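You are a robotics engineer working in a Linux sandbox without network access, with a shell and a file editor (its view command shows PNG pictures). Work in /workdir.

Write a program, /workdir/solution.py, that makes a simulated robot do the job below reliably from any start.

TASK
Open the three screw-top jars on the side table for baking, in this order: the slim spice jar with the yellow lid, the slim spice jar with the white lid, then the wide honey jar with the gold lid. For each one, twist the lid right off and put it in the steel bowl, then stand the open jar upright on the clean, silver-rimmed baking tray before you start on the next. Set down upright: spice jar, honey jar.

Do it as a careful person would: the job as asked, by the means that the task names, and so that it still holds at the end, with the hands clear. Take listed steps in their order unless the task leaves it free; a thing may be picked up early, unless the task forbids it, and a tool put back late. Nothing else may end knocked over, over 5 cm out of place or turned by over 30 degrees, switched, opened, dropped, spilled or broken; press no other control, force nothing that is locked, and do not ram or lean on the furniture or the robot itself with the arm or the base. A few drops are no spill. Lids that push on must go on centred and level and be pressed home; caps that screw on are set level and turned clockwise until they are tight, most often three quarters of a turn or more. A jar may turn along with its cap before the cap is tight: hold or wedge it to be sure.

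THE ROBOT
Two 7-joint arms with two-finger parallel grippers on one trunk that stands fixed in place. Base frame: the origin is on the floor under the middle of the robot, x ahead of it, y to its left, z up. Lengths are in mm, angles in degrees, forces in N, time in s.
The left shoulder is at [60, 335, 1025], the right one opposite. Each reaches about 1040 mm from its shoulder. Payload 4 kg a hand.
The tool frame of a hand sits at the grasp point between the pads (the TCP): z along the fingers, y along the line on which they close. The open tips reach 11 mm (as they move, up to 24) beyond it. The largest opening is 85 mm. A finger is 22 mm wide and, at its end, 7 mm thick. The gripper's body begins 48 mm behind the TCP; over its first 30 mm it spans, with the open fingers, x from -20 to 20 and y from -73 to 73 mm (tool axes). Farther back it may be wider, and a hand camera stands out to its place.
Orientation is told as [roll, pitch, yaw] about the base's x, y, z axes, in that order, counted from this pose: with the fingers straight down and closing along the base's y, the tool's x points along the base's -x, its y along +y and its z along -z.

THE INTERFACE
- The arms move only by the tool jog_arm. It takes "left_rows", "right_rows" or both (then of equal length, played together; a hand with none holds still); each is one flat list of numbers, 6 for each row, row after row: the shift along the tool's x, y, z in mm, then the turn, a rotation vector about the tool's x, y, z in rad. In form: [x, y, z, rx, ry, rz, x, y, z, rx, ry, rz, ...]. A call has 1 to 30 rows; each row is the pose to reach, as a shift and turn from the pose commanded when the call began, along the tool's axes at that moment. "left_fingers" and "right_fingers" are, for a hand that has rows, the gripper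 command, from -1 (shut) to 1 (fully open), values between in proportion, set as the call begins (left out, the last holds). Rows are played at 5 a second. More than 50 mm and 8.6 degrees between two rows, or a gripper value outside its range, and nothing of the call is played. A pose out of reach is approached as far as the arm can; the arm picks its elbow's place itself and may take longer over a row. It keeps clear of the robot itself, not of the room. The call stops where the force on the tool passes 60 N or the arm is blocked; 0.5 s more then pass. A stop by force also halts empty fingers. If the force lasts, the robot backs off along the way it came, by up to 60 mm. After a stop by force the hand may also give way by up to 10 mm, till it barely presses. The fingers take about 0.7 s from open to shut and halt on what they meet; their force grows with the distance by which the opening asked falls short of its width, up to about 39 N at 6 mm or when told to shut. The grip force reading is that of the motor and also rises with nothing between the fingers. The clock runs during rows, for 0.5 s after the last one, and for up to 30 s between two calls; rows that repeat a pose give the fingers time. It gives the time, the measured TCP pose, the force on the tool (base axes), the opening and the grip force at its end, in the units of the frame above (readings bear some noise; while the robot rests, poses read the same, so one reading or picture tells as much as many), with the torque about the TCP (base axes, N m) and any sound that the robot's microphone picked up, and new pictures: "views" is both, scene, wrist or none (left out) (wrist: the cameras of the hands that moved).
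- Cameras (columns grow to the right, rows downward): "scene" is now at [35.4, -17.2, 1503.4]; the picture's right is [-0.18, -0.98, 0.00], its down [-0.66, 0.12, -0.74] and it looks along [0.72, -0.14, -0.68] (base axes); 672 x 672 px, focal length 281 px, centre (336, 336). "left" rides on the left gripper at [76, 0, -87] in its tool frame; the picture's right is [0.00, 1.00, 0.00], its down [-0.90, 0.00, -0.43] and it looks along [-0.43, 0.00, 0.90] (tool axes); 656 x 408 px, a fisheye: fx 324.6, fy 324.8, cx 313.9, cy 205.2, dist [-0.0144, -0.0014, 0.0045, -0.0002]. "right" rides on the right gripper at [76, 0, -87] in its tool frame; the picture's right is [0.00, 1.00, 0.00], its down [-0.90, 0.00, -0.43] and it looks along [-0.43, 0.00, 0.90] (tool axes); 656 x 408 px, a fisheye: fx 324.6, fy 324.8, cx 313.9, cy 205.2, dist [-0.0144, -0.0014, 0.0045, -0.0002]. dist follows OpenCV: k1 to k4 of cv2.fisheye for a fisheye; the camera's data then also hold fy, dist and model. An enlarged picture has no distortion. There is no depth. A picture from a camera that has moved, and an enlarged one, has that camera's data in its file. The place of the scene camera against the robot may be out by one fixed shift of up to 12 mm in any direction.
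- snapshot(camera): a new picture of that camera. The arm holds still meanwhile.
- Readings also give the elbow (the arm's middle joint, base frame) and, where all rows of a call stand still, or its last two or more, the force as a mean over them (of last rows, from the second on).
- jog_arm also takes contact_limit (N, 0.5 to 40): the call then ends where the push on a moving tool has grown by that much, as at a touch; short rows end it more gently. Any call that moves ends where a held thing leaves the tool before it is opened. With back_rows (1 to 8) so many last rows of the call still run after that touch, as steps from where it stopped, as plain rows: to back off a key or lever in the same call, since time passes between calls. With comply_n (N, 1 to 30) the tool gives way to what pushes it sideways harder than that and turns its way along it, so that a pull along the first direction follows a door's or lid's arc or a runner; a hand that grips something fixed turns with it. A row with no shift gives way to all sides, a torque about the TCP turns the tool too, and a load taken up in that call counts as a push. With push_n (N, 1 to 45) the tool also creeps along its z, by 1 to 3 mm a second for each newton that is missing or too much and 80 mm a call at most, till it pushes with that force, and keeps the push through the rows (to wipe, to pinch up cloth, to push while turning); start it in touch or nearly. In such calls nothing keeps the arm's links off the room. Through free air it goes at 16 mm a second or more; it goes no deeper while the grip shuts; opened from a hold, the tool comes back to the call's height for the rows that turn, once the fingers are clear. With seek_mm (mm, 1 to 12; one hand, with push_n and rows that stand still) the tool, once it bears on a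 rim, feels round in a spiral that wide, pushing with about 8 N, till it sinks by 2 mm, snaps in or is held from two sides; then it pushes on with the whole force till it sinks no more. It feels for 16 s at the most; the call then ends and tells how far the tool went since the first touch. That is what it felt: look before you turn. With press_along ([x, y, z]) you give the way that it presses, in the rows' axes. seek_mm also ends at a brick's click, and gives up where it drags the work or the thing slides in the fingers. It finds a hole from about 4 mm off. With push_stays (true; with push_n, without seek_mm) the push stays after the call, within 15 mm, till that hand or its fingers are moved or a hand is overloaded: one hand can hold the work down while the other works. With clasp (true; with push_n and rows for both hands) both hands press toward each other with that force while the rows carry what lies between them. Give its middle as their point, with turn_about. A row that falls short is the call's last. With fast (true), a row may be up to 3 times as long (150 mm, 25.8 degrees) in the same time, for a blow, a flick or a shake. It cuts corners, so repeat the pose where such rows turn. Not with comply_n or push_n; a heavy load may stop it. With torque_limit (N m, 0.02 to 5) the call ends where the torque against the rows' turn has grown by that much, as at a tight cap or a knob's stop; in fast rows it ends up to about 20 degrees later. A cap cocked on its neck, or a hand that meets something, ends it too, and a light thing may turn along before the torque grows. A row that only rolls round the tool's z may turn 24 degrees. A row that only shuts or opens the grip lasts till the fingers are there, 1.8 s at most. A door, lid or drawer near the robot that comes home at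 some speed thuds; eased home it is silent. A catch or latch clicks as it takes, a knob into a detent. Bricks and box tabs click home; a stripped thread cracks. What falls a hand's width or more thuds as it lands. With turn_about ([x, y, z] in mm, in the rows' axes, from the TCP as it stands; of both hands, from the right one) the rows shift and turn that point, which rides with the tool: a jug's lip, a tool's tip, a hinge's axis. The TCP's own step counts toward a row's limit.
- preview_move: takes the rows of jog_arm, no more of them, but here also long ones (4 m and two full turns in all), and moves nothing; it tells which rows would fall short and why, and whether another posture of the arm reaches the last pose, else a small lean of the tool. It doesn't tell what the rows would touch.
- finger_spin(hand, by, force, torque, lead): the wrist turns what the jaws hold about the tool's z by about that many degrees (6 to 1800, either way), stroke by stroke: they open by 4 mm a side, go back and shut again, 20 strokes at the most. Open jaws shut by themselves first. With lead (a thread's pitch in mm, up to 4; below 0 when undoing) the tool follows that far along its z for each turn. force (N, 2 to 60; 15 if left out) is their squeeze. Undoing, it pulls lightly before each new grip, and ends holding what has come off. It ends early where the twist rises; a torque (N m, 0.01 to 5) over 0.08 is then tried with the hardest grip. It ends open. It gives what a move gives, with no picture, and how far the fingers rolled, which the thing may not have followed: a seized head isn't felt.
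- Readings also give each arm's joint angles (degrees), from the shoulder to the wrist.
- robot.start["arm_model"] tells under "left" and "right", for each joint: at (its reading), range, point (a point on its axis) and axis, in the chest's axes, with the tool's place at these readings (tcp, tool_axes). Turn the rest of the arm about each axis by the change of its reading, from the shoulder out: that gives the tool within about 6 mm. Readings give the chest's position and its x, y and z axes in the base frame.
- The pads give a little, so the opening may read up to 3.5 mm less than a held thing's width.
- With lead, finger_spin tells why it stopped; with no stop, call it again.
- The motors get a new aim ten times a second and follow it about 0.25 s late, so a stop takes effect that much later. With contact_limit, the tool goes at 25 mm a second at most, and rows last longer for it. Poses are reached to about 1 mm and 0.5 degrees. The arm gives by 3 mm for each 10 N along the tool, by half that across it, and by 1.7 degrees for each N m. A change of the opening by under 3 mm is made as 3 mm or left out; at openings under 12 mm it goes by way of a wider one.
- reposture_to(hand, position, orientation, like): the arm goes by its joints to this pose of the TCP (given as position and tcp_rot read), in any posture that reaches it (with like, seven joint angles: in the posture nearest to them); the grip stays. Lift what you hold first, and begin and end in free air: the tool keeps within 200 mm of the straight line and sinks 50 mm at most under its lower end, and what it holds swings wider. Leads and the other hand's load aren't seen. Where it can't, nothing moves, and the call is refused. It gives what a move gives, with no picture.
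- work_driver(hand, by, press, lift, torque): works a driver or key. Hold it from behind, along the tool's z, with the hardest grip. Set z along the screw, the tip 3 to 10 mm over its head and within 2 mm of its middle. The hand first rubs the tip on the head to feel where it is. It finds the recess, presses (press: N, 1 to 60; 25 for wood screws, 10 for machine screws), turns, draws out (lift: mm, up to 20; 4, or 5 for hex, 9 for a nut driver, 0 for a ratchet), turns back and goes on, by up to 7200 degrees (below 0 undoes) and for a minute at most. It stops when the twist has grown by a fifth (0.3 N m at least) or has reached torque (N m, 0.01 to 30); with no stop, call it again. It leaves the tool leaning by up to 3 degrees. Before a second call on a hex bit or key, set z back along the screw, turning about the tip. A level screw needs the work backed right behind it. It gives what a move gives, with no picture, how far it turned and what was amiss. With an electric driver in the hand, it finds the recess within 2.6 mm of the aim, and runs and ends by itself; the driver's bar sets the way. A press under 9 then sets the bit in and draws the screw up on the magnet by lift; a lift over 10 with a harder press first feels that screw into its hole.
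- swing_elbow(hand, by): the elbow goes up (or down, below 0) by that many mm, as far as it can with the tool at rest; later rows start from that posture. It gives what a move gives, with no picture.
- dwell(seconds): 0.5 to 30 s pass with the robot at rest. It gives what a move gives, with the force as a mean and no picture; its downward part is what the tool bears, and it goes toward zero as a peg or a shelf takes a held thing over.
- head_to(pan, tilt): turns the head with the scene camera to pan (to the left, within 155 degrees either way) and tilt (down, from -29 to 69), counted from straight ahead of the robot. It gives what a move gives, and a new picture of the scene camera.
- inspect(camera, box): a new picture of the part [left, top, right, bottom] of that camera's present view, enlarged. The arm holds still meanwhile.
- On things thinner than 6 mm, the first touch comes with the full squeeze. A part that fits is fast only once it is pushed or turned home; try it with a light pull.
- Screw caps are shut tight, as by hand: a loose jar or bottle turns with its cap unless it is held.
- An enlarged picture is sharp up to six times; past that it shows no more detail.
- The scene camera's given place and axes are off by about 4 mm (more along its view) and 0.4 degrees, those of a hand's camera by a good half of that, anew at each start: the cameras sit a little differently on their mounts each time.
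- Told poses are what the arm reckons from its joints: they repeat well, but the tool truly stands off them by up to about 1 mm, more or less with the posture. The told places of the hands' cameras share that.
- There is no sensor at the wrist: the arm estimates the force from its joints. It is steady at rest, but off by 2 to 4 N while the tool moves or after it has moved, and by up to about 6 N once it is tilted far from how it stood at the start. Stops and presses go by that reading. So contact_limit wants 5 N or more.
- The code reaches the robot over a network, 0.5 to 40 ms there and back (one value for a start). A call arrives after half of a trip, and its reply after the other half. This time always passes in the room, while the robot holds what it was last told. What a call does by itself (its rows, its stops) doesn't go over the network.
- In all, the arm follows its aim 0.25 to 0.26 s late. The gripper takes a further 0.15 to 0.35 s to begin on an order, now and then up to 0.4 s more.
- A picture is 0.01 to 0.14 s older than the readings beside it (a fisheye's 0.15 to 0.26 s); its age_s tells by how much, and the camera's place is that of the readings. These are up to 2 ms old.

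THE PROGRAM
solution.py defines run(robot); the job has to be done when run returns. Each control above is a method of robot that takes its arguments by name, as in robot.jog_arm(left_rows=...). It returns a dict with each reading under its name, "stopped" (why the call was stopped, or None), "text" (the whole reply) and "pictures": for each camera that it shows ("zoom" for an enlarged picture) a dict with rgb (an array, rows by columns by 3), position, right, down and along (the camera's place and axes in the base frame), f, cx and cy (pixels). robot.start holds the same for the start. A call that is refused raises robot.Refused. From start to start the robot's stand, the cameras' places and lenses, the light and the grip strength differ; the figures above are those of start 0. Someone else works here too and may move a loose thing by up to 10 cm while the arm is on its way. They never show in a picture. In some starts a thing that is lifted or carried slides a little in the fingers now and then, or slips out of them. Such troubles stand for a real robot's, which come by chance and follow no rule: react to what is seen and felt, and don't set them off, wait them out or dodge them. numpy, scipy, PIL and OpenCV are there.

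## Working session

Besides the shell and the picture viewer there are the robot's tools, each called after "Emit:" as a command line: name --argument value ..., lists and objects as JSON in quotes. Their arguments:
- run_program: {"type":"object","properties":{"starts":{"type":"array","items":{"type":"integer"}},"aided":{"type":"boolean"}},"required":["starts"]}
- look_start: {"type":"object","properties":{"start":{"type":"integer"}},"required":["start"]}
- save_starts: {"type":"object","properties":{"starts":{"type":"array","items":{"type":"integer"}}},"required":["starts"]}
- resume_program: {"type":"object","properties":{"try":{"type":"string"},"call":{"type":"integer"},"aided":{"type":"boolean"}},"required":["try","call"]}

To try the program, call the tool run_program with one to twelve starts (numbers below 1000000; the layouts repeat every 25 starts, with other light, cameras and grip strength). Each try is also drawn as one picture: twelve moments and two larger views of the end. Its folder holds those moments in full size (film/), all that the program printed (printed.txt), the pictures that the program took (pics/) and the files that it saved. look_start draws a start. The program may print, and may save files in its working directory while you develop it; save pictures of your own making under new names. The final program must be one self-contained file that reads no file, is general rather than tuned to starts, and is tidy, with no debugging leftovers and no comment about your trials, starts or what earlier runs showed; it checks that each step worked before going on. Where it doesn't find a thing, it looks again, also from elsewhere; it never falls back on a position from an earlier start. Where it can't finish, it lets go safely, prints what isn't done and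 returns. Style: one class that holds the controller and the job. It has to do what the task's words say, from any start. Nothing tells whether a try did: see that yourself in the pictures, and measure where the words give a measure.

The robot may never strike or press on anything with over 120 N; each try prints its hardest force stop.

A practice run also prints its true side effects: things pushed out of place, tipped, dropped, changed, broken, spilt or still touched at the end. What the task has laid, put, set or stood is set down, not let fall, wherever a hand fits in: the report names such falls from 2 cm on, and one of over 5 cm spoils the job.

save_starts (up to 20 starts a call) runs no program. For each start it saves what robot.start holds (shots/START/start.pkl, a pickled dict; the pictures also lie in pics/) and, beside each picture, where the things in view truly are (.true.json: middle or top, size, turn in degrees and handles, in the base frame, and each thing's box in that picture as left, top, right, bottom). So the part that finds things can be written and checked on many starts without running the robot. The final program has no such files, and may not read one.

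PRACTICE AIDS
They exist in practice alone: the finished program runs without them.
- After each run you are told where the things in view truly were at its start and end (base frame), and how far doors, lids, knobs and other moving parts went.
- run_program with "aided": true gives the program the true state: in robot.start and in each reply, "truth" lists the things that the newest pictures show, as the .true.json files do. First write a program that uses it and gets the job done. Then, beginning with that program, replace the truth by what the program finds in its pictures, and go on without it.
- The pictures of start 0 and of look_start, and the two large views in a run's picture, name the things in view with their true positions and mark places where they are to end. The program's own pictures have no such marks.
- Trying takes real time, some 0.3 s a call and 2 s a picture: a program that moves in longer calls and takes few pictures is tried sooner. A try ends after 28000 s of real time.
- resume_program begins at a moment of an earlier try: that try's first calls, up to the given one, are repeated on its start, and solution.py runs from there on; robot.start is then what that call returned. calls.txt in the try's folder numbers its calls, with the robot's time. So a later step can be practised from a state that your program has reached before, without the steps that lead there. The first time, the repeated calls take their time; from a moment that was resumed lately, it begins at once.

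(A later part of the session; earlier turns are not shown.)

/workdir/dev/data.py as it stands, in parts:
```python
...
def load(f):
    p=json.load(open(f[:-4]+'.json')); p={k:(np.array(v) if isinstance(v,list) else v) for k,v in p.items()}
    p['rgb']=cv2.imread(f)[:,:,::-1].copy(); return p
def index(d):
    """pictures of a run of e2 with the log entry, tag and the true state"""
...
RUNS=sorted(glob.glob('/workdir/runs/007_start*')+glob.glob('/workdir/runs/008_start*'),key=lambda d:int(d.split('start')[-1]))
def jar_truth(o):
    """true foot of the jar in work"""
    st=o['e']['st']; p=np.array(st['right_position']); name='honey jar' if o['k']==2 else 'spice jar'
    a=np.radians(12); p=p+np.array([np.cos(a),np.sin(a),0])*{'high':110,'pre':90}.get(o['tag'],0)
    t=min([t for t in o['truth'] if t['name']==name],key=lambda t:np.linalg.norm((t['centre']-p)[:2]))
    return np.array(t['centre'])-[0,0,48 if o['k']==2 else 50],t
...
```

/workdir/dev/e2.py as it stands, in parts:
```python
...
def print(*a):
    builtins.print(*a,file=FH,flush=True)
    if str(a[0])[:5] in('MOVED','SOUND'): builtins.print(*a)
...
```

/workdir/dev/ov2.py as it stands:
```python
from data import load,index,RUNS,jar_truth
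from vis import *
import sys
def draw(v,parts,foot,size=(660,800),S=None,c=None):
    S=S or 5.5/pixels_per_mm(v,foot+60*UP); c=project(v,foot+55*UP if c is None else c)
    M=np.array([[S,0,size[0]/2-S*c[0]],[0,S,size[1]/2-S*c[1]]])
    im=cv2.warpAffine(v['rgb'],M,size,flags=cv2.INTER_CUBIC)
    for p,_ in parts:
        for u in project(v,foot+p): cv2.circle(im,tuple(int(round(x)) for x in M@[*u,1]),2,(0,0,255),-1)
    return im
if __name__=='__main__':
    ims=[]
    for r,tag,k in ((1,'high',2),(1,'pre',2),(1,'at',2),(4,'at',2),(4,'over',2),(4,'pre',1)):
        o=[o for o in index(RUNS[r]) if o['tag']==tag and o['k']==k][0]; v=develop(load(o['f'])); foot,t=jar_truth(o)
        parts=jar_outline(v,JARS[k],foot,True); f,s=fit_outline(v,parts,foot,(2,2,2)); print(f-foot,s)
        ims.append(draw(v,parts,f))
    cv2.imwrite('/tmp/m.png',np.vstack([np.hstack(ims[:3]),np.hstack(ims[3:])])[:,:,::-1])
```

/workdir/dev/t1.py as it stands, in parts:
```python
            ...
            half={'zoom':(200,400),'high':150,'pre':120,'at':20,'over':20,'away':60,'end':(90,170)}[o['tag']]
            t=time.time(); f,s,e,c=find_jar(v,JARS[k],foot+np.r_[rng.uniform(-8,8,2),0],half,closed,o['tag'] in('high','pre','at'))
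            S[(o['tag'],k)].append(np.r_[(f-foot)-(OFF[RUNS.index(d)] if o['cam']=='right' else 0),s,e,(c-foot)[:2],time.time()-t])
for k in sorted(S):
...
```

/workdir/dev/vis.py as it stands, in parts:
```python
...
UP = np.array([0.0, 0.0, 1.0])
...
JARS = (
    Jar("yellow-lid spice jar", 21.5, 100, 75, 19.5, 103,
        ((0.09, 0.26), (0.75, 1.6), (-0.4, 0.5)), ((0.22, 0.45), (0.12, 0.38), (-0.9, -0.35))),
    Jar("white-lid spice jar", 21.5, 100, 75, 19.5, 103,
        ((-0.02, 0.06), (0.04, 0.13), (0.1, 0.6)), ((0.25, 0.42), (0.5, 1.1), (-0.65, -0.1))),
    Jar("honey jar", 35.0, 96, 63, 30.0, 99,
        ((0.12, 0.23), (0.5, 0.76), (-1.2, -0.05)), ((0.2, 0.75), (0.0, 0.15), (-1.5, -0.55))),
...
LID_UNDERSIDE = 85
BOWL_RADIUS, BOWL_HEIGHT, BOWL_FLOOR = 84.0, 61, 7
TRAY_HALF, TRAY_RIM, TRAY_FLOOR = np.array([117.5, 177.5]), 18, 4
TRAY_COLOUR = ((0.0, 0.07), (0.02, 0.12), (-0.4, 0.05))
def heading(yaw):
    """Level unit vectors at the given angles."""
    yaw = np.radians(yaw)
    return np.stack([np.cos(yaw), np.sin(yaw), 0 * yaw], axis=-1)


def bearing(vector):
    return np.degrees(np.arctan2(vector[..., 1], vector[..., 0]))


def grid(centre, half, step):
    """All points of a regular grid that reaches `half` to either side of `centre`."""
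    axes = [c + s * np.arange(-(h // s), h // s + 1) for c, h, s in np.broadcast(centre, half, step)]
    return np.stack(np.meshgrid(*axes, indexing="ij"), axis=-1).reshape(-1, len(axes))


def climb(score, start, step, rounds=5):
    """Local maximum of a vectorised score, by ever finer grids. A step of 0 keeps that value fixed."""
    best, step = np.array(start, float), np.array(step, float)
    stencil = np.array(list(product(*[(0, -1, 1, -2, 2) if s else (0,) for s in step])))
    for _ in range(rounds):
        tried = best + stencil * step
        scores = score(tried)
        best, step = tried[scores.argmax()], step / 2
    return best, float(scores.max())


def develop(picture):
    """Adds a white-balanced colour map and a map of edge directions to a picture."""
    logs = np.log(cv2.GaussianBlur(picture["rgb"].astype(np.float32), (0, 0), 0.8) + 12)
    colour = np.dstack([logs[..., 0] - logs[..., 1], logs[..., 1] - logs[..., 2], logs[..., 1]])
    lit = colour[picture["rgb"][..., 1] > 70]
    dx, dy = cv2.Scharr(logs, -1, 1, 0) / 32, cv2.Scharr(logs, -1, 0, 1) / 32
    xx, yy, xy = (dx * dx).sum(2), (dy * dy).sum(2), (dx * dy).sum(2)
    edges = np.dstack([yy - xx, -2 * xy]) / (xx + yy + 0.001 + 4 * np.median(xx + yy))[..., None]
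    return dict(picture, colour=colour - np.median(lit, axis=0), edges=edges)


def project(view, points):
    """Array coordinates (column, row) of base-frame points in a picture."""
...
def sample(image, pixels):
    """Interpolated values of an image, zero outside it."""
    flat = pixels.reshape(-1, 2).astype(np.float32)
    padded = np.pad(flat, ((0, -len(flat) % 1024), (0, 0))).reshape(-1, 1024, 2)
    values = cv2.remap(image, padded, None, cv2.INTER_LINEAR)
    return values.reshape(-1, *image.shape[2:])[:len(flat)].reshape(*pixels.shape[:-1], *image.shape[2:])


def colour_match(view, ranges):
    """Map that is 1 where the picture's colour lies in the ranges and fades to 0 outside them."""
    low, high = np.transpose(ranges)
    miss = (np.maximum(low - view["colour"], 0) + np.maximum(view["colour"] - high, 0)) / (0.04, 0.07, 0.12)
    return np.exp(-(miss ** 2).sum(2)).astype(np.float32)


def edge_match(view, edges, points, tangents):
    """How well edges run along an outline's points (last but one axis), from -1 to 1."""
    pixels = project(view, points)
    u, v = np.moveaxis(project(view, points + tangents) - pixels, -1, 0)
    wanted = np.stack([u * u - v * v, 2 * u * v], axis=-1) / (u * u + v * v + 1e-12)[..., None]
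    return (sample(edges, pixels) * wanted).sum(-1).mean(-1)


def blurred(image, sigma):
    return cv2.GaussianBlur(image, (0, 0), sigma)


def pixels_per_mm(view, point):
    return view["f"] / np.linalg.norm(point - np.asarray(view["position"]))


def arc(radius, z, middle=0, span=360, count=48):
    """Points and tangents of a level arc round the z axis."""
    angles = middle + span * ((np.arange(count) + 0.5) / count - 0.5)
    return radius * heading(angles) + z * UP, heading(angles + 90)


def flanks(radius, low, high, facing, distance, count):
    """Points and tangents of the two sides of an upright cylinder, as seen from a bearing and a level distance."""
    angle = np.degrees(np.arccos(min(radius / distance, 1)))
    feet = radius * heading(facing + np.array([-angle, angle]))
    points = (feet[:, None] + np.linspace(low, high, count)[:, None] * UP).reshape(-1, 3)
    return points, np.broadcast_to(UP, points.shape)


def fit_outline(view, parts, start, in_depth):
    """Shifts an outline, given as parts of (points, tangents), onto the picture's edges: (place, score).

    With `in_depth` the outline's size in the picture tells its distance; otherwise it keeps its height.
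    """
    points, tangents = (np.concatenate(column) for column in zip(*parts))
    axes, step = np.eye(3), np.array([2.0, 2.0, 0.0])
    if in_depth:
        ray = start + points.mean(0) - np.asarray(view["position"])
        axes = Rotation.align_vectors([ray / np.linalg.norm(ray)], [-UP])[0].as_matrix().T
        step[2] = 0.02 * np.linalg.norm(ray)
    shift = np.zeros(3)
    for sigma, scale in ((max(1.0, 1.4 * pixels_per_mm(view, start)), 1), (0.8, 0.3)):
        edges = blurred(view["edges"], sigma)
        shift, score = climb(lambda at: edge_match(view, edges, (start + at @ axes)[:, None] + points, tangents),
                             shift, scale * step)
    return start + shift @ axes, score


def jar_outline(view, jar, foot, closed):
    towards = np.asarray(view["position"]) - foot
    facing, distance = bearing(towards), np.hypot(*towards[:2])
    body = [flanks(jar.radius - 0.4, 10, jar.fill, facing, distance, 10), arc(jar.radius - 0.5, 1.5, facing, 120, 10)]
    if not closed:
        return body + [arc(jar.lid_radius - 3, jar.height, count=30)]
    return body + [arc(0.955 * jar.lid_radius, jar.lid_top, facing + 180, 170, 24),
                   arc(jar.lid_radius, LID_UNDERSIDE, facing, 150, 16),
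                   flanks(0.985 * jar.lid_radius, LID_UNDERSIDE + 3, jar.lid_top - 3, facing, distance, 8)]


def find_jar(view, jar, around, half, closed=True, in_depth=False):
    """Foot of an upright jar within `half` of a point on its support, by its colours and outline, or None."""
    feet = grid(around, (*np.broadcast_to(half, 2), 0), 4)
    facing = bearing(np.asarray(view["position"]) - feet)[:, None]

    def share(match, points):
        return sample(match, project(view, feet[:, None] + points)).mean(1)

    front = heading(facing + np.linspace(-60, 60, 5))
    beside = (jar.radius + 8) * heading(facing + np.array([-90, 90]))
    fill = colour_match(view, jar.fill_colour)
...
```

View /tmp/m.png

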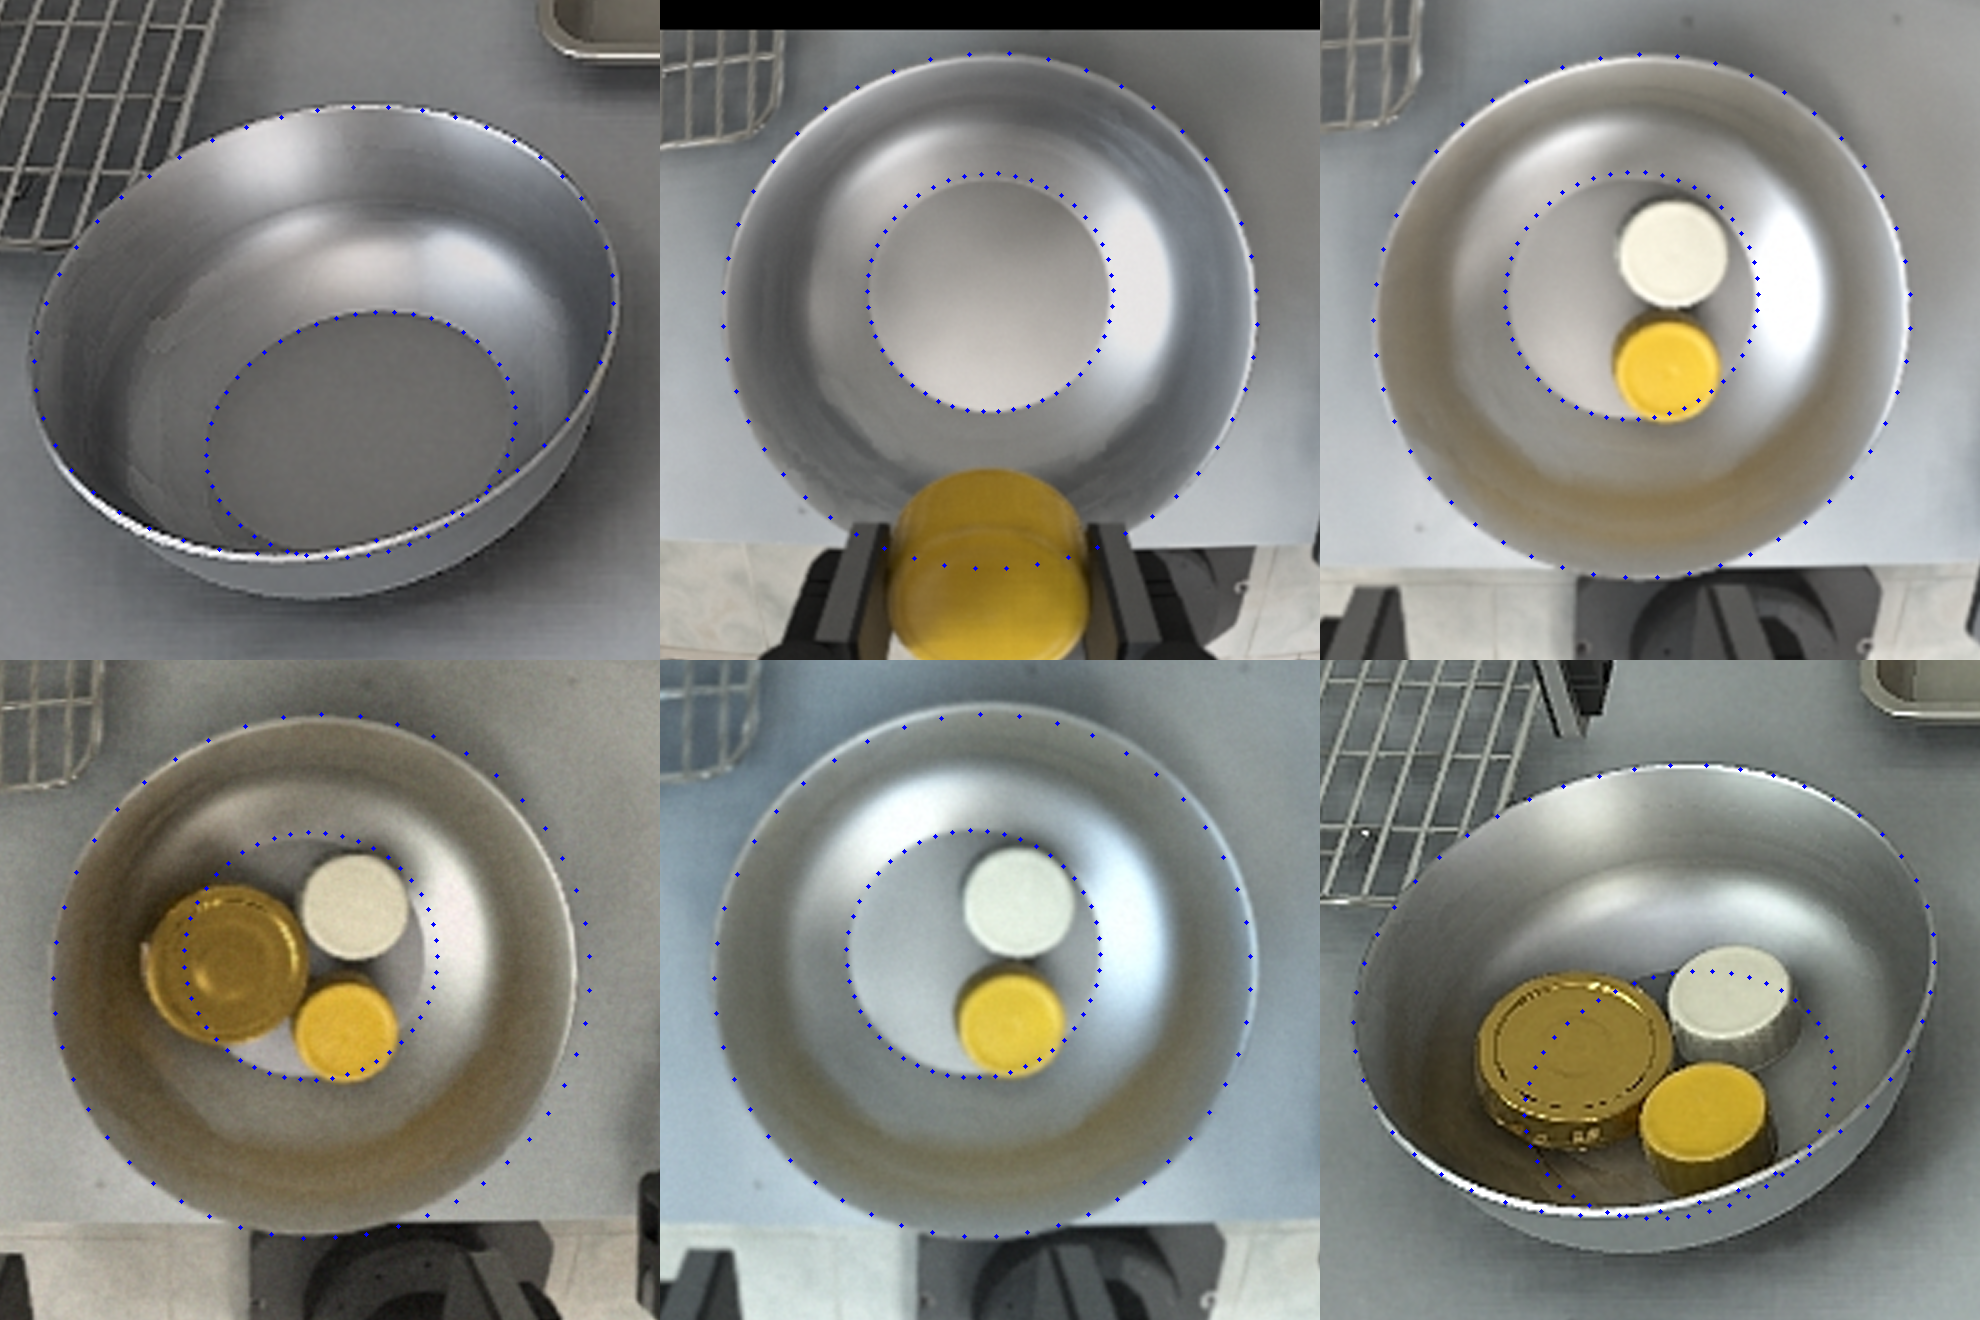

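```bash
cd /workdir; python3 - <<'E'
s=open('dev/vis.py').read()
i=s.index('def climb'); j=s.index('def develop')
s=s[:i]+'''def climb(score, start, step, halvings=4):
    """Local maximum of a vectorised score, by ever finer grids. A step of 0 keeps that value fixed."""
    best, step = np.array(start, float), np.array(step, float)
    stencil = np.array(list(product(*[(0, -1, 1, -2, 2, -3, 3) if s else (0,) for s in step])))
    for _ in range(halvings):
        for _ in range(3):
            scores = score(best + stencil * step)
            move = stencil[scores.argmax()]
            best = best + move * step
            if np.abs(move).max() < 3:
                break
        step = step / 2
    return best, float(scores.max())


'''+s[j:]
i=s.index('def fit_outline')
s=s[:i]+'''def fit_outline(view, parts, start, in_depth):
    """Shifts an outline, given as parts of (points, tangents), onto the picture's edges: (place, score).

    With `in_depth` the outline's size in the picture tells its distance; otherwise it keeps its height.
    """
    points, tangents = (np.concatenate(column) for column in zip(*parts))
    axes, step = np.eye(3), np.array([1.5, 1.5, 0.0])
    if in_depth:
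        ray = start + points.mean(0) - np.asarray(view["position"])
        axes = Rotation.align_vectors([ray / np.linalg.norm(ray)], [-UP])[0].as_matrix().T
        step[2] = 0.03 * np.linalg.norm(ray)
    shift = np.zeros(3)
    for sigma, scale, halvings in ((max(1.0, 0.8 * pixels_per_mm(view, start)), 1, 2), (0.8, 0.25, 3)):
        edges = blurred(view["edges"], sigma)
        shift, score = climb(lambda at: edge_match(view, edges, (start + at @ axes)[:, None] + points, tangents),
                             shift, scale * step, halvings)
    return start + shift @ axes, score


def sight(view, place):
    """Bearing of the camera from a place, and its level distance."""
    towards = np.asarray(view["position"]) - place
    return bearing(towards), np.hypot(towards[..., 0], towards[..., 1])


def lid_outline(view, jar, foot):
    facing, distance = sight(view, foot)
    return [arc(0.955 * jar.lid_radius, jar.lid_top, facing + 180, 170, 24),
            arc(jar.lid_radius, LID_UNDERSIDE, facing, 150, 20),
            flanks(0.985 * jar.lid_radius, LID_UNDERSIDE + 3, jar.lid_top - 3, facing, distance, 6)]


def jar_outline(view, jar, foot, closed):
    facing, distance = sight(view, foot)
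    body = [flanks(jar.radius - 0.4, 10, jar.fill, facing, distance, 10), arc(jar.radius - 0.5, 1.5, facing, 120, 10)]
    return body + (lid_outline(view, jar, foot) if closed else [arc(jar.lid_radius - 3, jar.height, count=30)])


def share(view, match, places, points):
    """Mean of a colour match over the points, for each of the places."""
    return sample(match, project(view, places[:, None] + points)).mean(1)


def lid_score(view, jar, feet):
    """How much the picture's colours look like this jar's lid, for a jar standing at each of the feet."""
    match, facing = colour_match(view, jar.lid_colour), sight(view, feet)[0][:, None]
    top = share(view, match, feet, arc(0.75 * jar.lid_radius, jar.lid_top, count=8)[0])
    wall = share(view, match, feet, jar.lid_radius * heading(facing + (-50, 0, 50)) + (LID_UNDERSIDE + 6) * UP)
    beside = share(view, match, feet, (jar.lid_radius + 6) * heading(facing + (-90, 90)) + jar.lid_top * UP)
    return np.maximum(0.7 * top + 0.3 * wall - 0.4 * beside, 0)


def fill_score(view, jar, feet):
    """How much the picture's colours look like this jar's contents, for a jar standing at each of the feet."""
    match, facing = colour_match(view, jar.fill_colour), sight(view, feet)[0][:, None]
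    front = (jar.radius - 2) * heading(facing + np.linspace(-60, 60, 5))
    band = np.mean([share(view, match, feet, front + (jar.fill - drop) * UP) for drop in (2, 7, 12)], axis=0)
    beside = share(view, match, feet, (jar.radius + 8) * heading(facing + (-90, 90)) + (jar.fill - 7) * UP)
    return np.maximum(band - 0.5 * beside, 0)


def best_fit(view, feet, colours, outline, in_depth):
    """Fits an outline near the few places whose colours match best: (place, colour score, edge score)."""
    fits, left = [], colours.copy()
    while len(fits) < 4 and (not fits or left.max() > 0.7 * colours.max() > 0):
        foot = feet[left.argmax()]
        place, edges = fit_outline(view, outline(foot), foot, in_depth)
        fits.append((place, left.max(), edges))
        left[np.linalg.norm(feet - foot, axis=1) < 13] = 0
    return max(fits, key=lambda fit: fit[2] * np.sqrt(fit[1]))


def find_jar(view, jar, around, half, closed=True, in_depth=False):
    """Foot of an upright jar within `half` of a point on its support, or None."""
    feet = grid(around, (*np.broadcast_to(half, 2), 0), 4)
    colours = fill_score(view, jar, feet)
    if closed:
        colours = np.sqrt(colours * lid_score(view, jar, feet))
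    return best_fit(view, feet, colours, lambda foot: jar_outline(view, jar, foot, closed), in_depth)


def find_lid(view, jar, around, half):
    """Middle of a level lid's underside within `half` of a point at that height, or None."""
    feet = grid(around - LID_UNDERSIDE * UP, (half, half, 0), 3)
    foot, colour, edges = best_fit(view, feet, lid_score(view, jar, feet), lambda at: lid_outline(view, jar, at), False)
    return foot + LID_UNDERSIDE * UP, colour, edges


def in_batches(score, places):
    return np.concatenate([score(batch) for batch in np.array_split(places, len(places) // 10000 + 1)])


def find_bowl(view, around, half, in_depth=False):
    """Middle of the bowl's base within `half` (x, y, z) of a point, by its rim, or None."""
    points, tangents = arc(BOWL_RADIUS, BOWL_HEIGHT)
    places = grid(around, half, (5, 5, 25))
    edges = blurred(view["edges"], max(1.0, 2 * pixels_per_mm(view, around)))
    scores = in_batches(lambda at: edge_match(view, edges, at[:, None] + points, tangents), places)
    place, fit = fit_outline(view, [arc(BOWL_RADIUS, BOWL_HEIGHT, count=120)], places[scores.argmax()], in_depth)
    return place, fit, scores.max()


def on_tray(poses, offsets):
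    """Level vectors in the base frame from offsets (across, along) on trays of poses (x, y, yaw)."""
    yaw = poses[..., 2:]
    return offsets[:, :1] * heading(yaw) + offsets[:, 1:] * heading(yaw + 90)


def find_tray(view, around, half):
    """Pose (x, y, yaw) of the clean tray within `half` of a point on the table, by its rim and colour, or None."""
    run = np.linspace(-0.85, 0.85, 12)
    sides = np.array([point for end in (-1, 1) for t in run for point in ((end, t), (t, end))])
    offsets, directions = sides * (TRAY_HALF - 3), (np.abs(sides) < 1).astype(float)

    def placed(poses, points, height):
        return (poses * (1, 1, 0) + (around[2] + height) * UP)[:, None] + on_tray(poses, points)

    def rim_score(edges):
        return lambda poses: edge_match(view, edges, placed(poses, offsets, TRAY_RIM), on_tray(poses, directions))

    poses = grid((*around[:2], 0), (*np.broadcast_to(half, 2), 88), (12, 12, 8))
    scores = in_batches(rim_score(blurred(view["edges"], 6 * pixels_per_mm(view, around))), poses)
    pose, _ = climb(rim_score(blurred(view["edges"], 3 * pixels_per_mm(view, around))), poses[scores.argmax()], (4, 4, 2), 2)
    pose, fit = climb(rim_score(blurred(view["edges"], 1.0)), pose, (1, 1, 0.5), 2)
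    floor = placed(pose[None], grid((0, 0), TRAY_HALF - 30, 20), TRAY_FLOOR)
    return pose, fit, sample(colour_match(view, TRAY_COLOUR), project(view, floor)).mean()
'''
s=s.replace('BOWL_FLOOR = 84.0','BOWL_FLOOR = 82.5')
open('dev/vis.py','w').write(s)
s=open('dev/t1.py').read()
s=s.replace("f,s,e,c=","f,s,e=").replace("(c-foot)[:2],","")
open('dev/t1.py','w').write(s)
E
cat > dev/t3.py <<'E'
from data import load,index,RUNS,jar_truth
from vis import *
import collections,time,sys
np.set_printoptions(precision=2,suppress=True,linewidth=200)
S=collections.defaultdict(list); rng=np.random.default_rng(0)
for d in RUNS:
    I=index(d)
    for o in I:
        t=time.time()
        if o['tag'] in('zoom','end','high','carry'):
            b=[t for t in I[1]['truth'] if t['name']=='baking tray' and 'top' in t]
            v=develop(load(o['f'])); foot=np.r_[b[0]['top'][:2],0]
            r=find_tray(v,np.array([800,0,690.]),(250,450)) if o['tag']=='zoom' else find_tray(v,foot+np.r_[rng.uniform(-8,8,2),690],130)
            S[('tray',o['tag'],o['k'])].append(np.r_[r[0]-foot,r[1:],time.time()-t])
        if o['tag']=='over':
            v=develop(load(o['f'])); foot=jar_truth(o)[0]+85*UP
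            r=find_lid(v,JARS[o['k']],foot+np.r_[rng.uniform(-3,3,2),0],15)
            S[('lid',o['tag'],o['k'])].append(np.r_[r[0]-foot,r[1:],time.time()-t])
        if o['tag']=='lidin':
            v=develop(load(o['f'])); b=[t for t in o['truth'] if t['name']=='steel bowl']; foot=np.r_[b[0]['centre'][:2],697]
            for k in range(3):
                r=find_lid(v,JARS[k],foot,60)
                S[('lid','in' if k<=o['k'] else 'absent',k)].append(np.r_[r[0]-foot-np.r_[[(-21.5,-12),(21.5,-12),(0,33)][k],0],r[1:],time.time()-t])
for k in sorted(S):
    v=np.array(S[k]); print(k,len(v),'\n min',v.min(0),'\n med',np.median(v,0),'\n max',v.max(0),'\n sd ',v.std(0))
E
cd dev; python3 t1.py high pre at > /tmp/a.txt & cd /workdir/dev; python3 t3.py; wait; cat /tmp/a.txt
```

```text
('lid', 'absent', 1) 18 
 min [-45.31  -0.84   0.     0.45   0.22   0.14] 
 med [18.11 32.58  0.    0.52  0.29  0.17] 
 max [28.19 41.91  0.    0.68  0.88  0.27] 
 sd  [25.43 13.66  0.    0.07  0.18  0.04]
('lid', 'absent', 2) 36 
 min [-33.84 -63.38   0.     0.15   0.27   0.18] 
 med [-28.64 -58.78   0.     0.19   0.32   0.24] 
 max [  5.62 -31.97   0.     0.38   0.39   0.37] 
 sd  [8.68 8.22 0.   0.05 0.03 0.05]
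('lid', 'in', 0) 54 
 min [-4.66 -6.38  0.    0.51  0.56  0.09] 
 med [-1.28  0.38  0.    0.67  0.81  0.12] 
 max [2.66 4.22 0.   0.71 0.9  0.18] 
 sd  [2.05 2.23 0.   0.05 0.07 0.03]
('lid', 'in', 1) 36 
 min [-5.66 -7.41  0.    0.62  0.63  0.12] 
 med [-0.83 -0.38  0.    0.76  0.77  0.18] 
 max [5.31 3.84 0.   0.96 0.83 0.26] 
 sd  [2.53 2.18 0.   0.08 0.05 0.04]
('lid', 'in', 2) 18 
 min [-5.91 -7.31  0.    0.76  0.63  0.17] 
 med [-0.66 -2.95  0.    0.86  0.76  0.25] 
 max [4.22 2.62 0.   0.98 0.83 0.35] 
 sd  [2.51 2.56 0.   0.06 0.05 0.05]
('lid', 'over', 0) 18 
 min [-1.79 -2.02  0.    0.77  0.72  0.08] 
 med [0.26 0.19 0.   0.89 0.85 0.09] 
 max [2.71 3.53 0.   1.   0.89 0.13] 
 sd  [1.36 1.61 0.   0.07 0.05 0.02]
('lid', 'over', 1) 18 
 min [-2.16 -2.49  0.    0.78  0.75  0.08] 
 med [-0.03  0.46  0.    0.87  0.89  0.09] 
 max [2.94 3.59 0.   1.   0.93 0.14] 
 sd  [1.55 1.53 0.   0.05 0.05 0.02]
('lid', 'over', 2) 18 
 min [-3.21 -2.87  0.    0.57  0.52  0.08] 
 med [-0.45 -0.03  0.    0.8   0.68  0.09] 
 max [8.97 2.59 0.   0.93 0.81 0.15] 
 sd  [3.19 1.46 0.   0.09 0.09 0.02]
('tray', 'carry', 0) 18 
 min [-70.24 -41.38 -91.     0.21   0.23   0.24] 
 med [ -5.73 -10.26  10.75   0.29   0.32   0.28] 
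 max [78.24 25.18 90.25  0.34  0.61  0.44] 
 sd  [49.51 25.09 37.57  0.04  0.14  0.06]
('tray', 'carry', 1) 18 
 min [  -9.67 -133.58  -24.5     0.21    0.26    0.25] 
 med [  61.14 -117.8    20.12    0.26    0.52    0.27] 
 max [141.84  14.45  34.75   0.38   0.71   0.39] 
 sd  [33.15 33.14 18.08  0.04  0.09  0.04]
('tray', 'carry', 2) 18 
 min [  78.37 -143.57  -16.75    0.25    0.31    0.24] 
 med [  91.62 -120.4    -6.12    0.32    0.44    0.28] 
 max [119.04  24.92   4.25   0.38   0.5    0.36] 
 sd  [ 8.93 46.75  5.72  0.03  0.04  0.04]
('tray', 'end', 2) 18 
 min [-20.26 -15.68  -0.75   0.58   0.7    0.25] 
 med [-11.49  -4.14  -0.25   0.66   0.77   0.33] 
 max [-5.32  3.22  0.5   0.76  0.8   0.43] 
 sd  [3.58 6.1  0.39 0.06 0.02 0.06]
('tray', 'high', 0) 18 
 min [-34.15 -18.62  -1.     0.62   1.     0.22] 
 med [-25.6   14.32  -0.25   0.69   1.     0.25] 
 max [-15.99  23.75   0.5    0.75   1.     0.37] 
 sd  [ 4.62 10.91  0.4   0.03  0.    0.05]
('tray', 'high', 1) 18 
 min [-31.56 -23.89  -1.     0.6    0.95   0.21] 
 med [-24.16 -16.79   0.     0.63   0.96   0.25] 
 max [-5.79 -1.2   0.5   0.67  0.97  0.37] 
 sd  [5.51 6.65 0.49 0.02 0.   0.05]
('tray', 'high', 2) 18 
 min [-31.24 -17.58  -0.5    0.57   0.88   0.22] 
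 med [-24.14 -13.62   0.25   0.64   0.89   0.25] 
 max [-7.88 -5.37  1.25  0.68  0.91  0.36] 
 sd  [5.69 3.05 0.42 0.03 0.01 0.04]
('tray', 'zoom', -1) 18 
 min [-20.5  -15.    -1.     0.6    1.     0.92] 
 med [-11.25  -2.25   0.     0.67   1.     1.15] 
 max [-9.    8.    0.5   0.78  1.    1.76] 
 sd  [3.48 5.76 0.39 0.06 0.   0.23]
('at', 0) 18 
 min [-1.73 -1.    0.31  0.77  0.73  0.07] 
 med [-0.66 -0.32  0.98  0.95  0.78  0.1 ] 
 max [-0.35  0.27  1.87  1.    0.82  0.16] 
 sd  [0.36 0.34 0.39 0.08 0.03 0.02]
('at', 1) 18 
 min [-1.61 -0.59  0.75  0.63  0.69  0.07] 
 med [-1.1  -0.22  0.98  0.82  0.74  0.1 ] 
 max [-0.72  0.07  1.79  0.86  0.78  0.21] 
 sd  [0.26 0.18 0.24 0.06 0.03 0.03]
('at', 2) 18 
 min [-0.32 -0.71 -0.65  0.66  0.56  0.08] 
 med [ 0.77  0.1  -0.17  0.76  0.64  0.16] 
 max [1.66 1.11 0.39 0.92 0.67 0.22] 
 sd  [0.49 0.35 0.27 0.06 0.03 0.04]
('high', 0) 18 
 min [ 0.92 -0.22 -6.05  0.88  0.81  0.1 ] 
 med [ 3.85  1.01 -3.73  0.97  0.84  0.11] 
 max [ 6.94  6.48 -1.29  1.    0.86  0.16] 
 sd  [1.87 1.63 1.37 0.03 0.01 0.02]
('high', 1) 18 
 min [-2.93 -4.21 -2.51  0.83  0.76  0.1 ] 
 med [ 0.68 -0.26 -0.81  0.93  0.78  0.11] 
 max [2.37 1.4  1.33 0.97 0.84 0.17] 
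 sd  [1.29 1.36 1.03 0.04 0.02 0.03]
('high', 2) 18 
 min [ 1.3  -1.1  -4.33  0.7   0.75  0.11] 
 med [ 3.39  0.01 -3.2   0.82  0.8   0.19] 
 max [4.94 2.57 0.08 0.94 0.82 0.27] 
 sd  [1.1  0.85 1.14 0.05 0.02 0.04]
('pre', 0) 18 
 min [ 1.64 -0.02 -2.71  0.66  0.78  0.1 ] 
 med [ 2.43  1.5  -0.45  0.88  0.81  0.13] 
 max [8.12 3.12 0.53 1.   0.83 0.24] 
 sd  [1.43 0.75 1.13 0.1  0.02 0.04]
('pre', 1) 18 
 min [-7.12 -1.07 -3.83  0.72  0.56  0.1 ] 
 med [-0.52 -0.14  0.8   0.86  0.65  0.14] 
 max [2.12 1.23 3.76 0.94 0.73 0.28] 
 sd  [3.19 0.64 1.82 0.07 0.05 0.06]
('pre', 2) 18 
 min [ 2.16 -1.36 -5.28  0.49  0.74  0.21] 
 med [ 4.46  0.54 -1.61  0.56  0.79  0.27] 
 max [ 5.44  1.15 -0.04  0.66  0.81  0.43] 
 sd  [0.74 0.61 1.22 0.04 0.02 0.06]
```

```bash
cd /workdir/dev; cat > /tmp/t.py <<'E'
import sys; sys.path.insert(0,'/workdir/dev')
from ov2 import *
ims=[]
for r,tag,k in ((1,'zoom',-1),(4,'zoom',-1),(1,'high',1),(4,'end',2)):
    I=index(RUNS[r]); o=[o for o in I if o['tag']==tag and o['k']==k][0]; v=develop(load(o['f']))
    b=[t for t in I[1]['truth'] if t['name']=='baking tray' and 'top' in t][0]; foot=np.r_[b['top'][:2],690]; print(b)
    p,s,c=find_tray(v,foot,40); print(p,s)
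    run=np.linspace(-1,1,25); sides=np.array([pt for e in(-1,1) for t in run for pt in((e,t),(t,e))])*(TRAY_HALF-3)
    pts=on_tray(p,sides)+18*UP
    ims.append(draw(v,[(pts,0)],np.r_[p[:2],690],size=(990,700),S=2.2/pixels_per_mm(v,foot+60*UP),c=foot))
cv2.imwrite('/tmp/m.png',np.vstack([np.hstack(ims[:2]),np.hstack(ims[2:])])[:,:,::-1])
E
python3 /tmp/t.py
```

```text
{'name': 'baking tray', 'top': [900.0, 0.0, 694.0], 'size': [355.0, 235.0], 'yaw': -90.0}
[ 8.86e+02  4.00e+00 -5.00e-01] 0.597070286299662
{'name': 'baking tray', 'top': [900.0, 0.0, 694.0], 'size': [355.0, 235.0], 'yaw': -90.0}
[ 8.795e+02 -6.000e+00 -2.500e-01] 0.7770326285325138
{'name': 'baking tray', 'top': [900.0, 0.0, 694.0], 'size': [355.0, 235.0], 'yaw': -90.0}
[ 8.80e+02 -2.05e+01  2.50e-01] 0.6475803929354014
{'name': 'baking tray', 'top': [900.0, 0.0, 694.0], 'size': [355.0, 235.0], 'yaw': -90.0}
[ 8.795e+02 -6.000e+00 -2.500e-01] 0.7601699695371286
```

View /tmp/m.png

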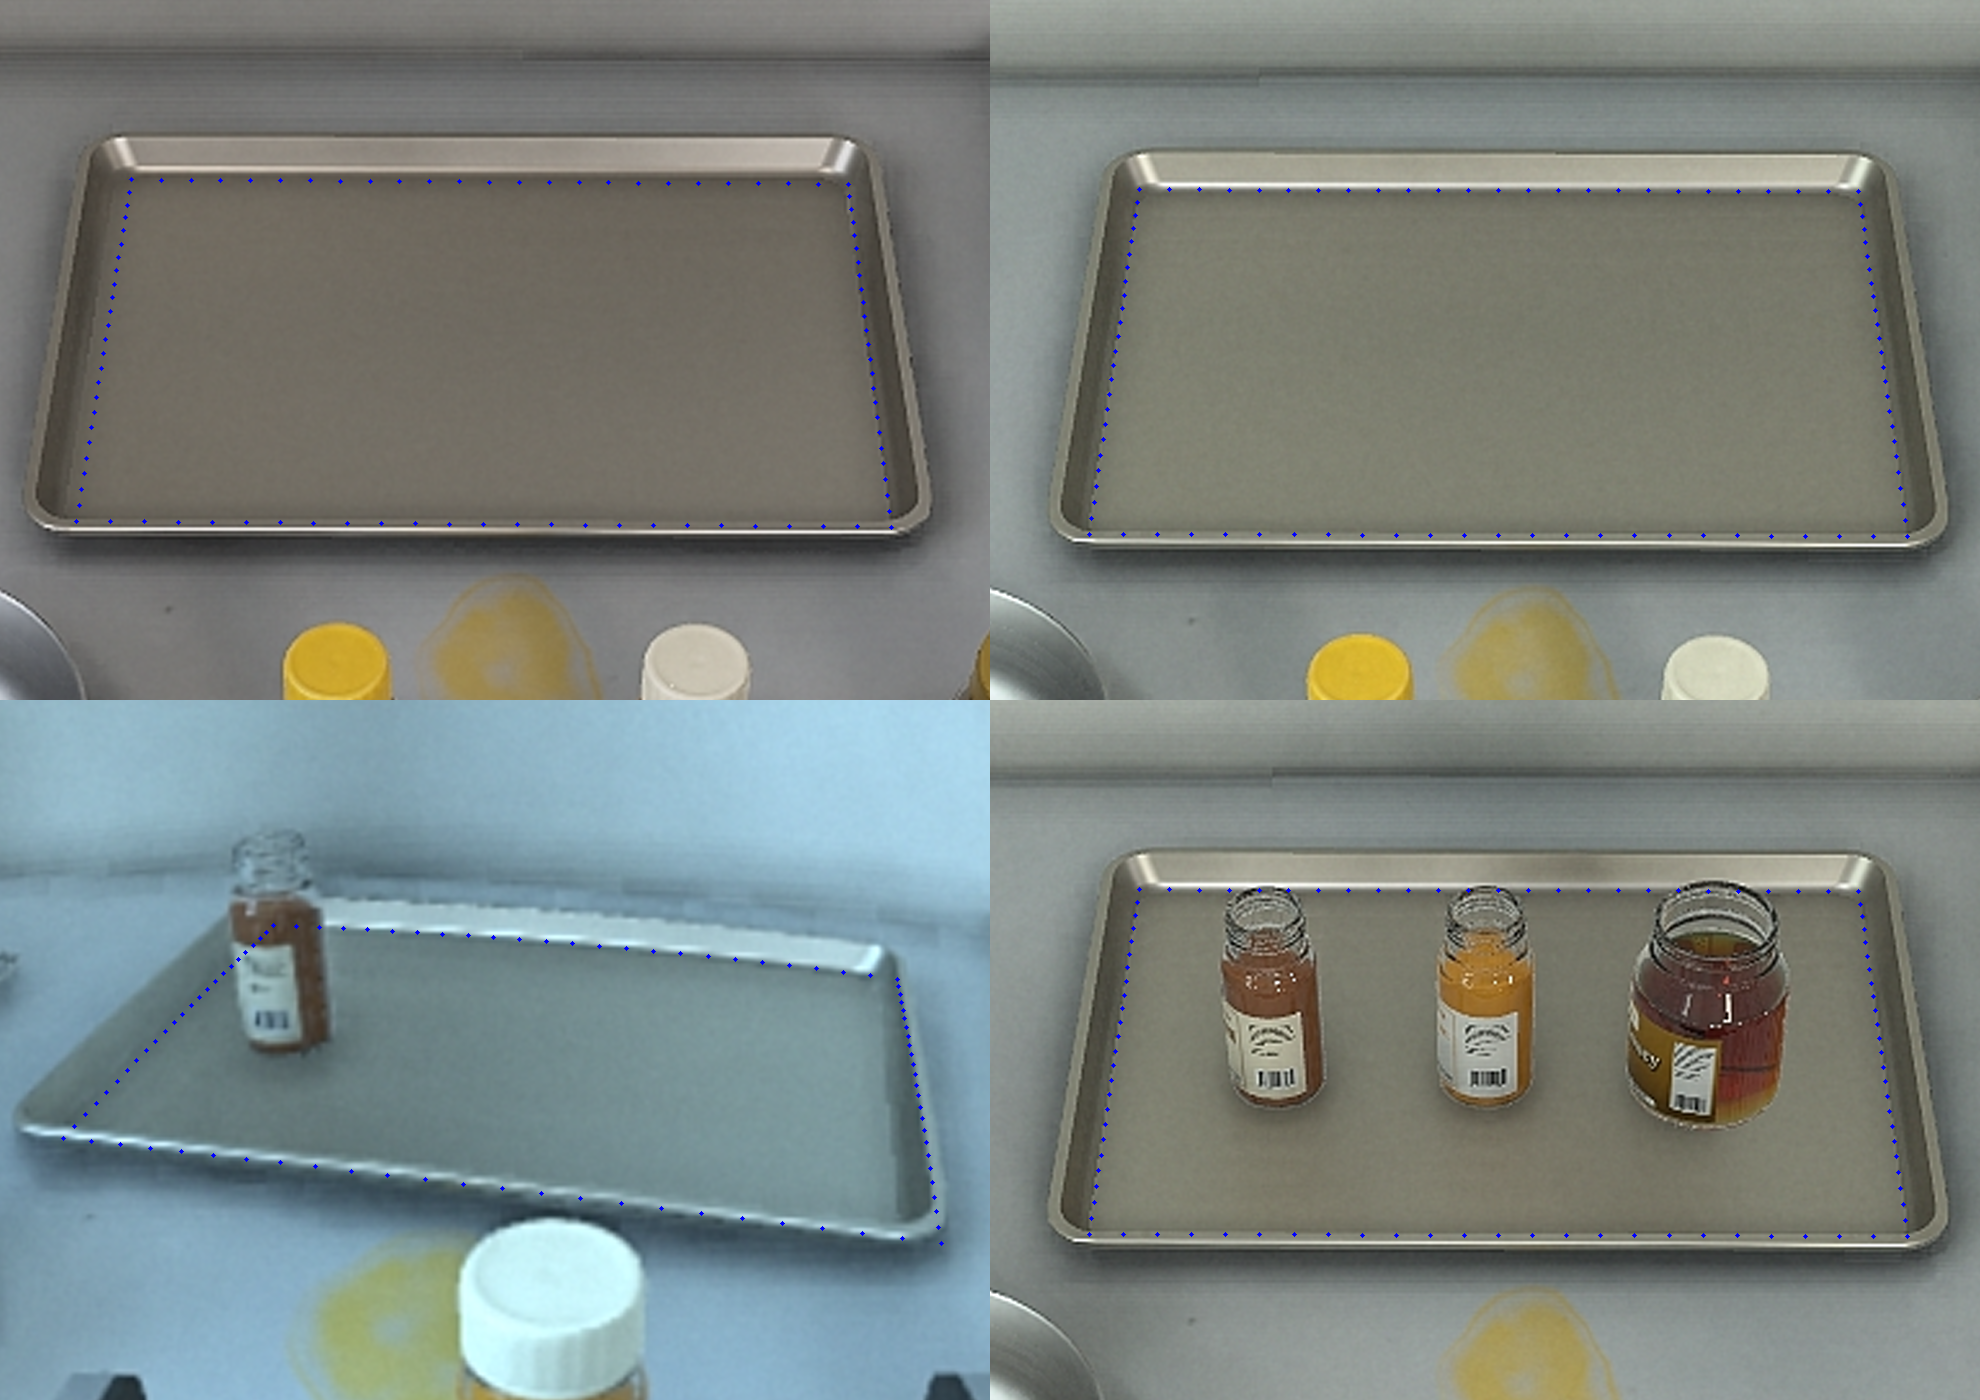

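```bash
cd /workdir/dev; cat > /tmp/t.py <<'E'
import sys; sys.path.insert(0,'/workdir/dev')
from ov2 import *
np.set_printoptions(precision=2,suppress=True,linewidth=200)
D=[]
for d in RUNS:
    I=index(d); v=develop(load(I[1]['f'])); 
    b=[t for t in I[1]['truth'] if t['name']=='baking tray' and 'top' in t][0]; foot=np.r_[b['top'][:2],690]
    T0=[t for t in I[1]['truth'] if t['name'] in('spice jar','honey jar')]; T0.sort(key=lambda t:-t['centre'][1])
    f=np.r_[T0[1]['centre'][:2],690]; off=find_jar(v,JARS[1],f,30)[0]-f
    D.append((v,blurred(v['edges'],.8),foot+off))
for name,ax,sg,z in (('back',0,1,18),('front',0,-1,18),('left',1,1,18),('right',1,-1,18),('backfloor',0,1,4),('leftfloor',1,1,4),('rightfloor',1,-1,4)):
    ds=np.arange(-6,30,1.5); out=[]
    for dd in ds:
        p=np.zeros((12,3)); p[:,ax]=sg*(TRAY_HALF[ax]+dd); p[:,1-ax]=np.linspace(-.8,.8,12)*TRAY_HALF[1-ax]; p[:,2]=z
        t=np.eye(3)[1-ax]
        out.append(np.mean([edge_match(v,e,f+p,t) for v,e,f in D]))
    print(name,np.array(out))
print(ds)
E
python3 /tmp/t.py
```

```text
back [0.6  0.49 0.38 0.27 0.19 0.14 0.13 0.15 0.22 0.3  0.4  0.51 0.61 0.69 0.74 0.73 0.71 0.66 0.59 0.51 0.41 0.32 0.24 0.18]
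front [0.04 0.07 0.11 0.17 0.22 0.26 0.29 0.29 0.29 0.34 0.47 0.66 0.81 0.88 0.89 0.9  0.93 0.95 0.93 0.85 0.78 0.79 0.83 0.86]
left [0.36 0.45 0.55 0.63 0.68 0.67 0.6  0.49 0.4  0.39 0.49 0.65 0.73 0.71 0.65 0.6  0.53 0.47 0.46 0.46 0.46 0.46 0.44 0.42]
right [0.21 0.26 0.38 0.52 0.63 0.7  0.7  0.64 0.51 0.41 0.45 0.62 0.76 0.79 0.74 0.72 0.67 0.57 0.49 0.49 0.52 0.54 0.55 0.54]
backfloor [0.51 0.56 0.61 0.67 0.74 0.79 0.84 0.86 0.85 0.81 0.75 0.68 0.58 0.48 0.36 0.26 0.19 0.14 0.13 0.16 0.22 0.31 0.4  0.51]
leftfloor [0.26 0.3  0.36 0.45 0.57 0.66 0.72 0.74 0.69 0.56 0.43 0.37 0.41 0.56 0.7  0.74 0.68 0.63 0.57 0.5  0.47 0.47 0.46 0.46]
rightfloor [0.19 0.23 0.26 0.32 0.45 0.6  0.71 0.76 0.75 0.66 0.5  0.4  0.45 0.62 0.76 0.79 0.74 0.73 0.7  0.6  0.52 0.52 0.54 0.56]
[-6.  -4.5 -3.  -1.5  0.   1.5  3.   4.5  6.   7.5  9.  10.5 12.  13.5 15.  16.5 18.  19.5 21.  22.5 24.  25.5 27.  28.5]
```

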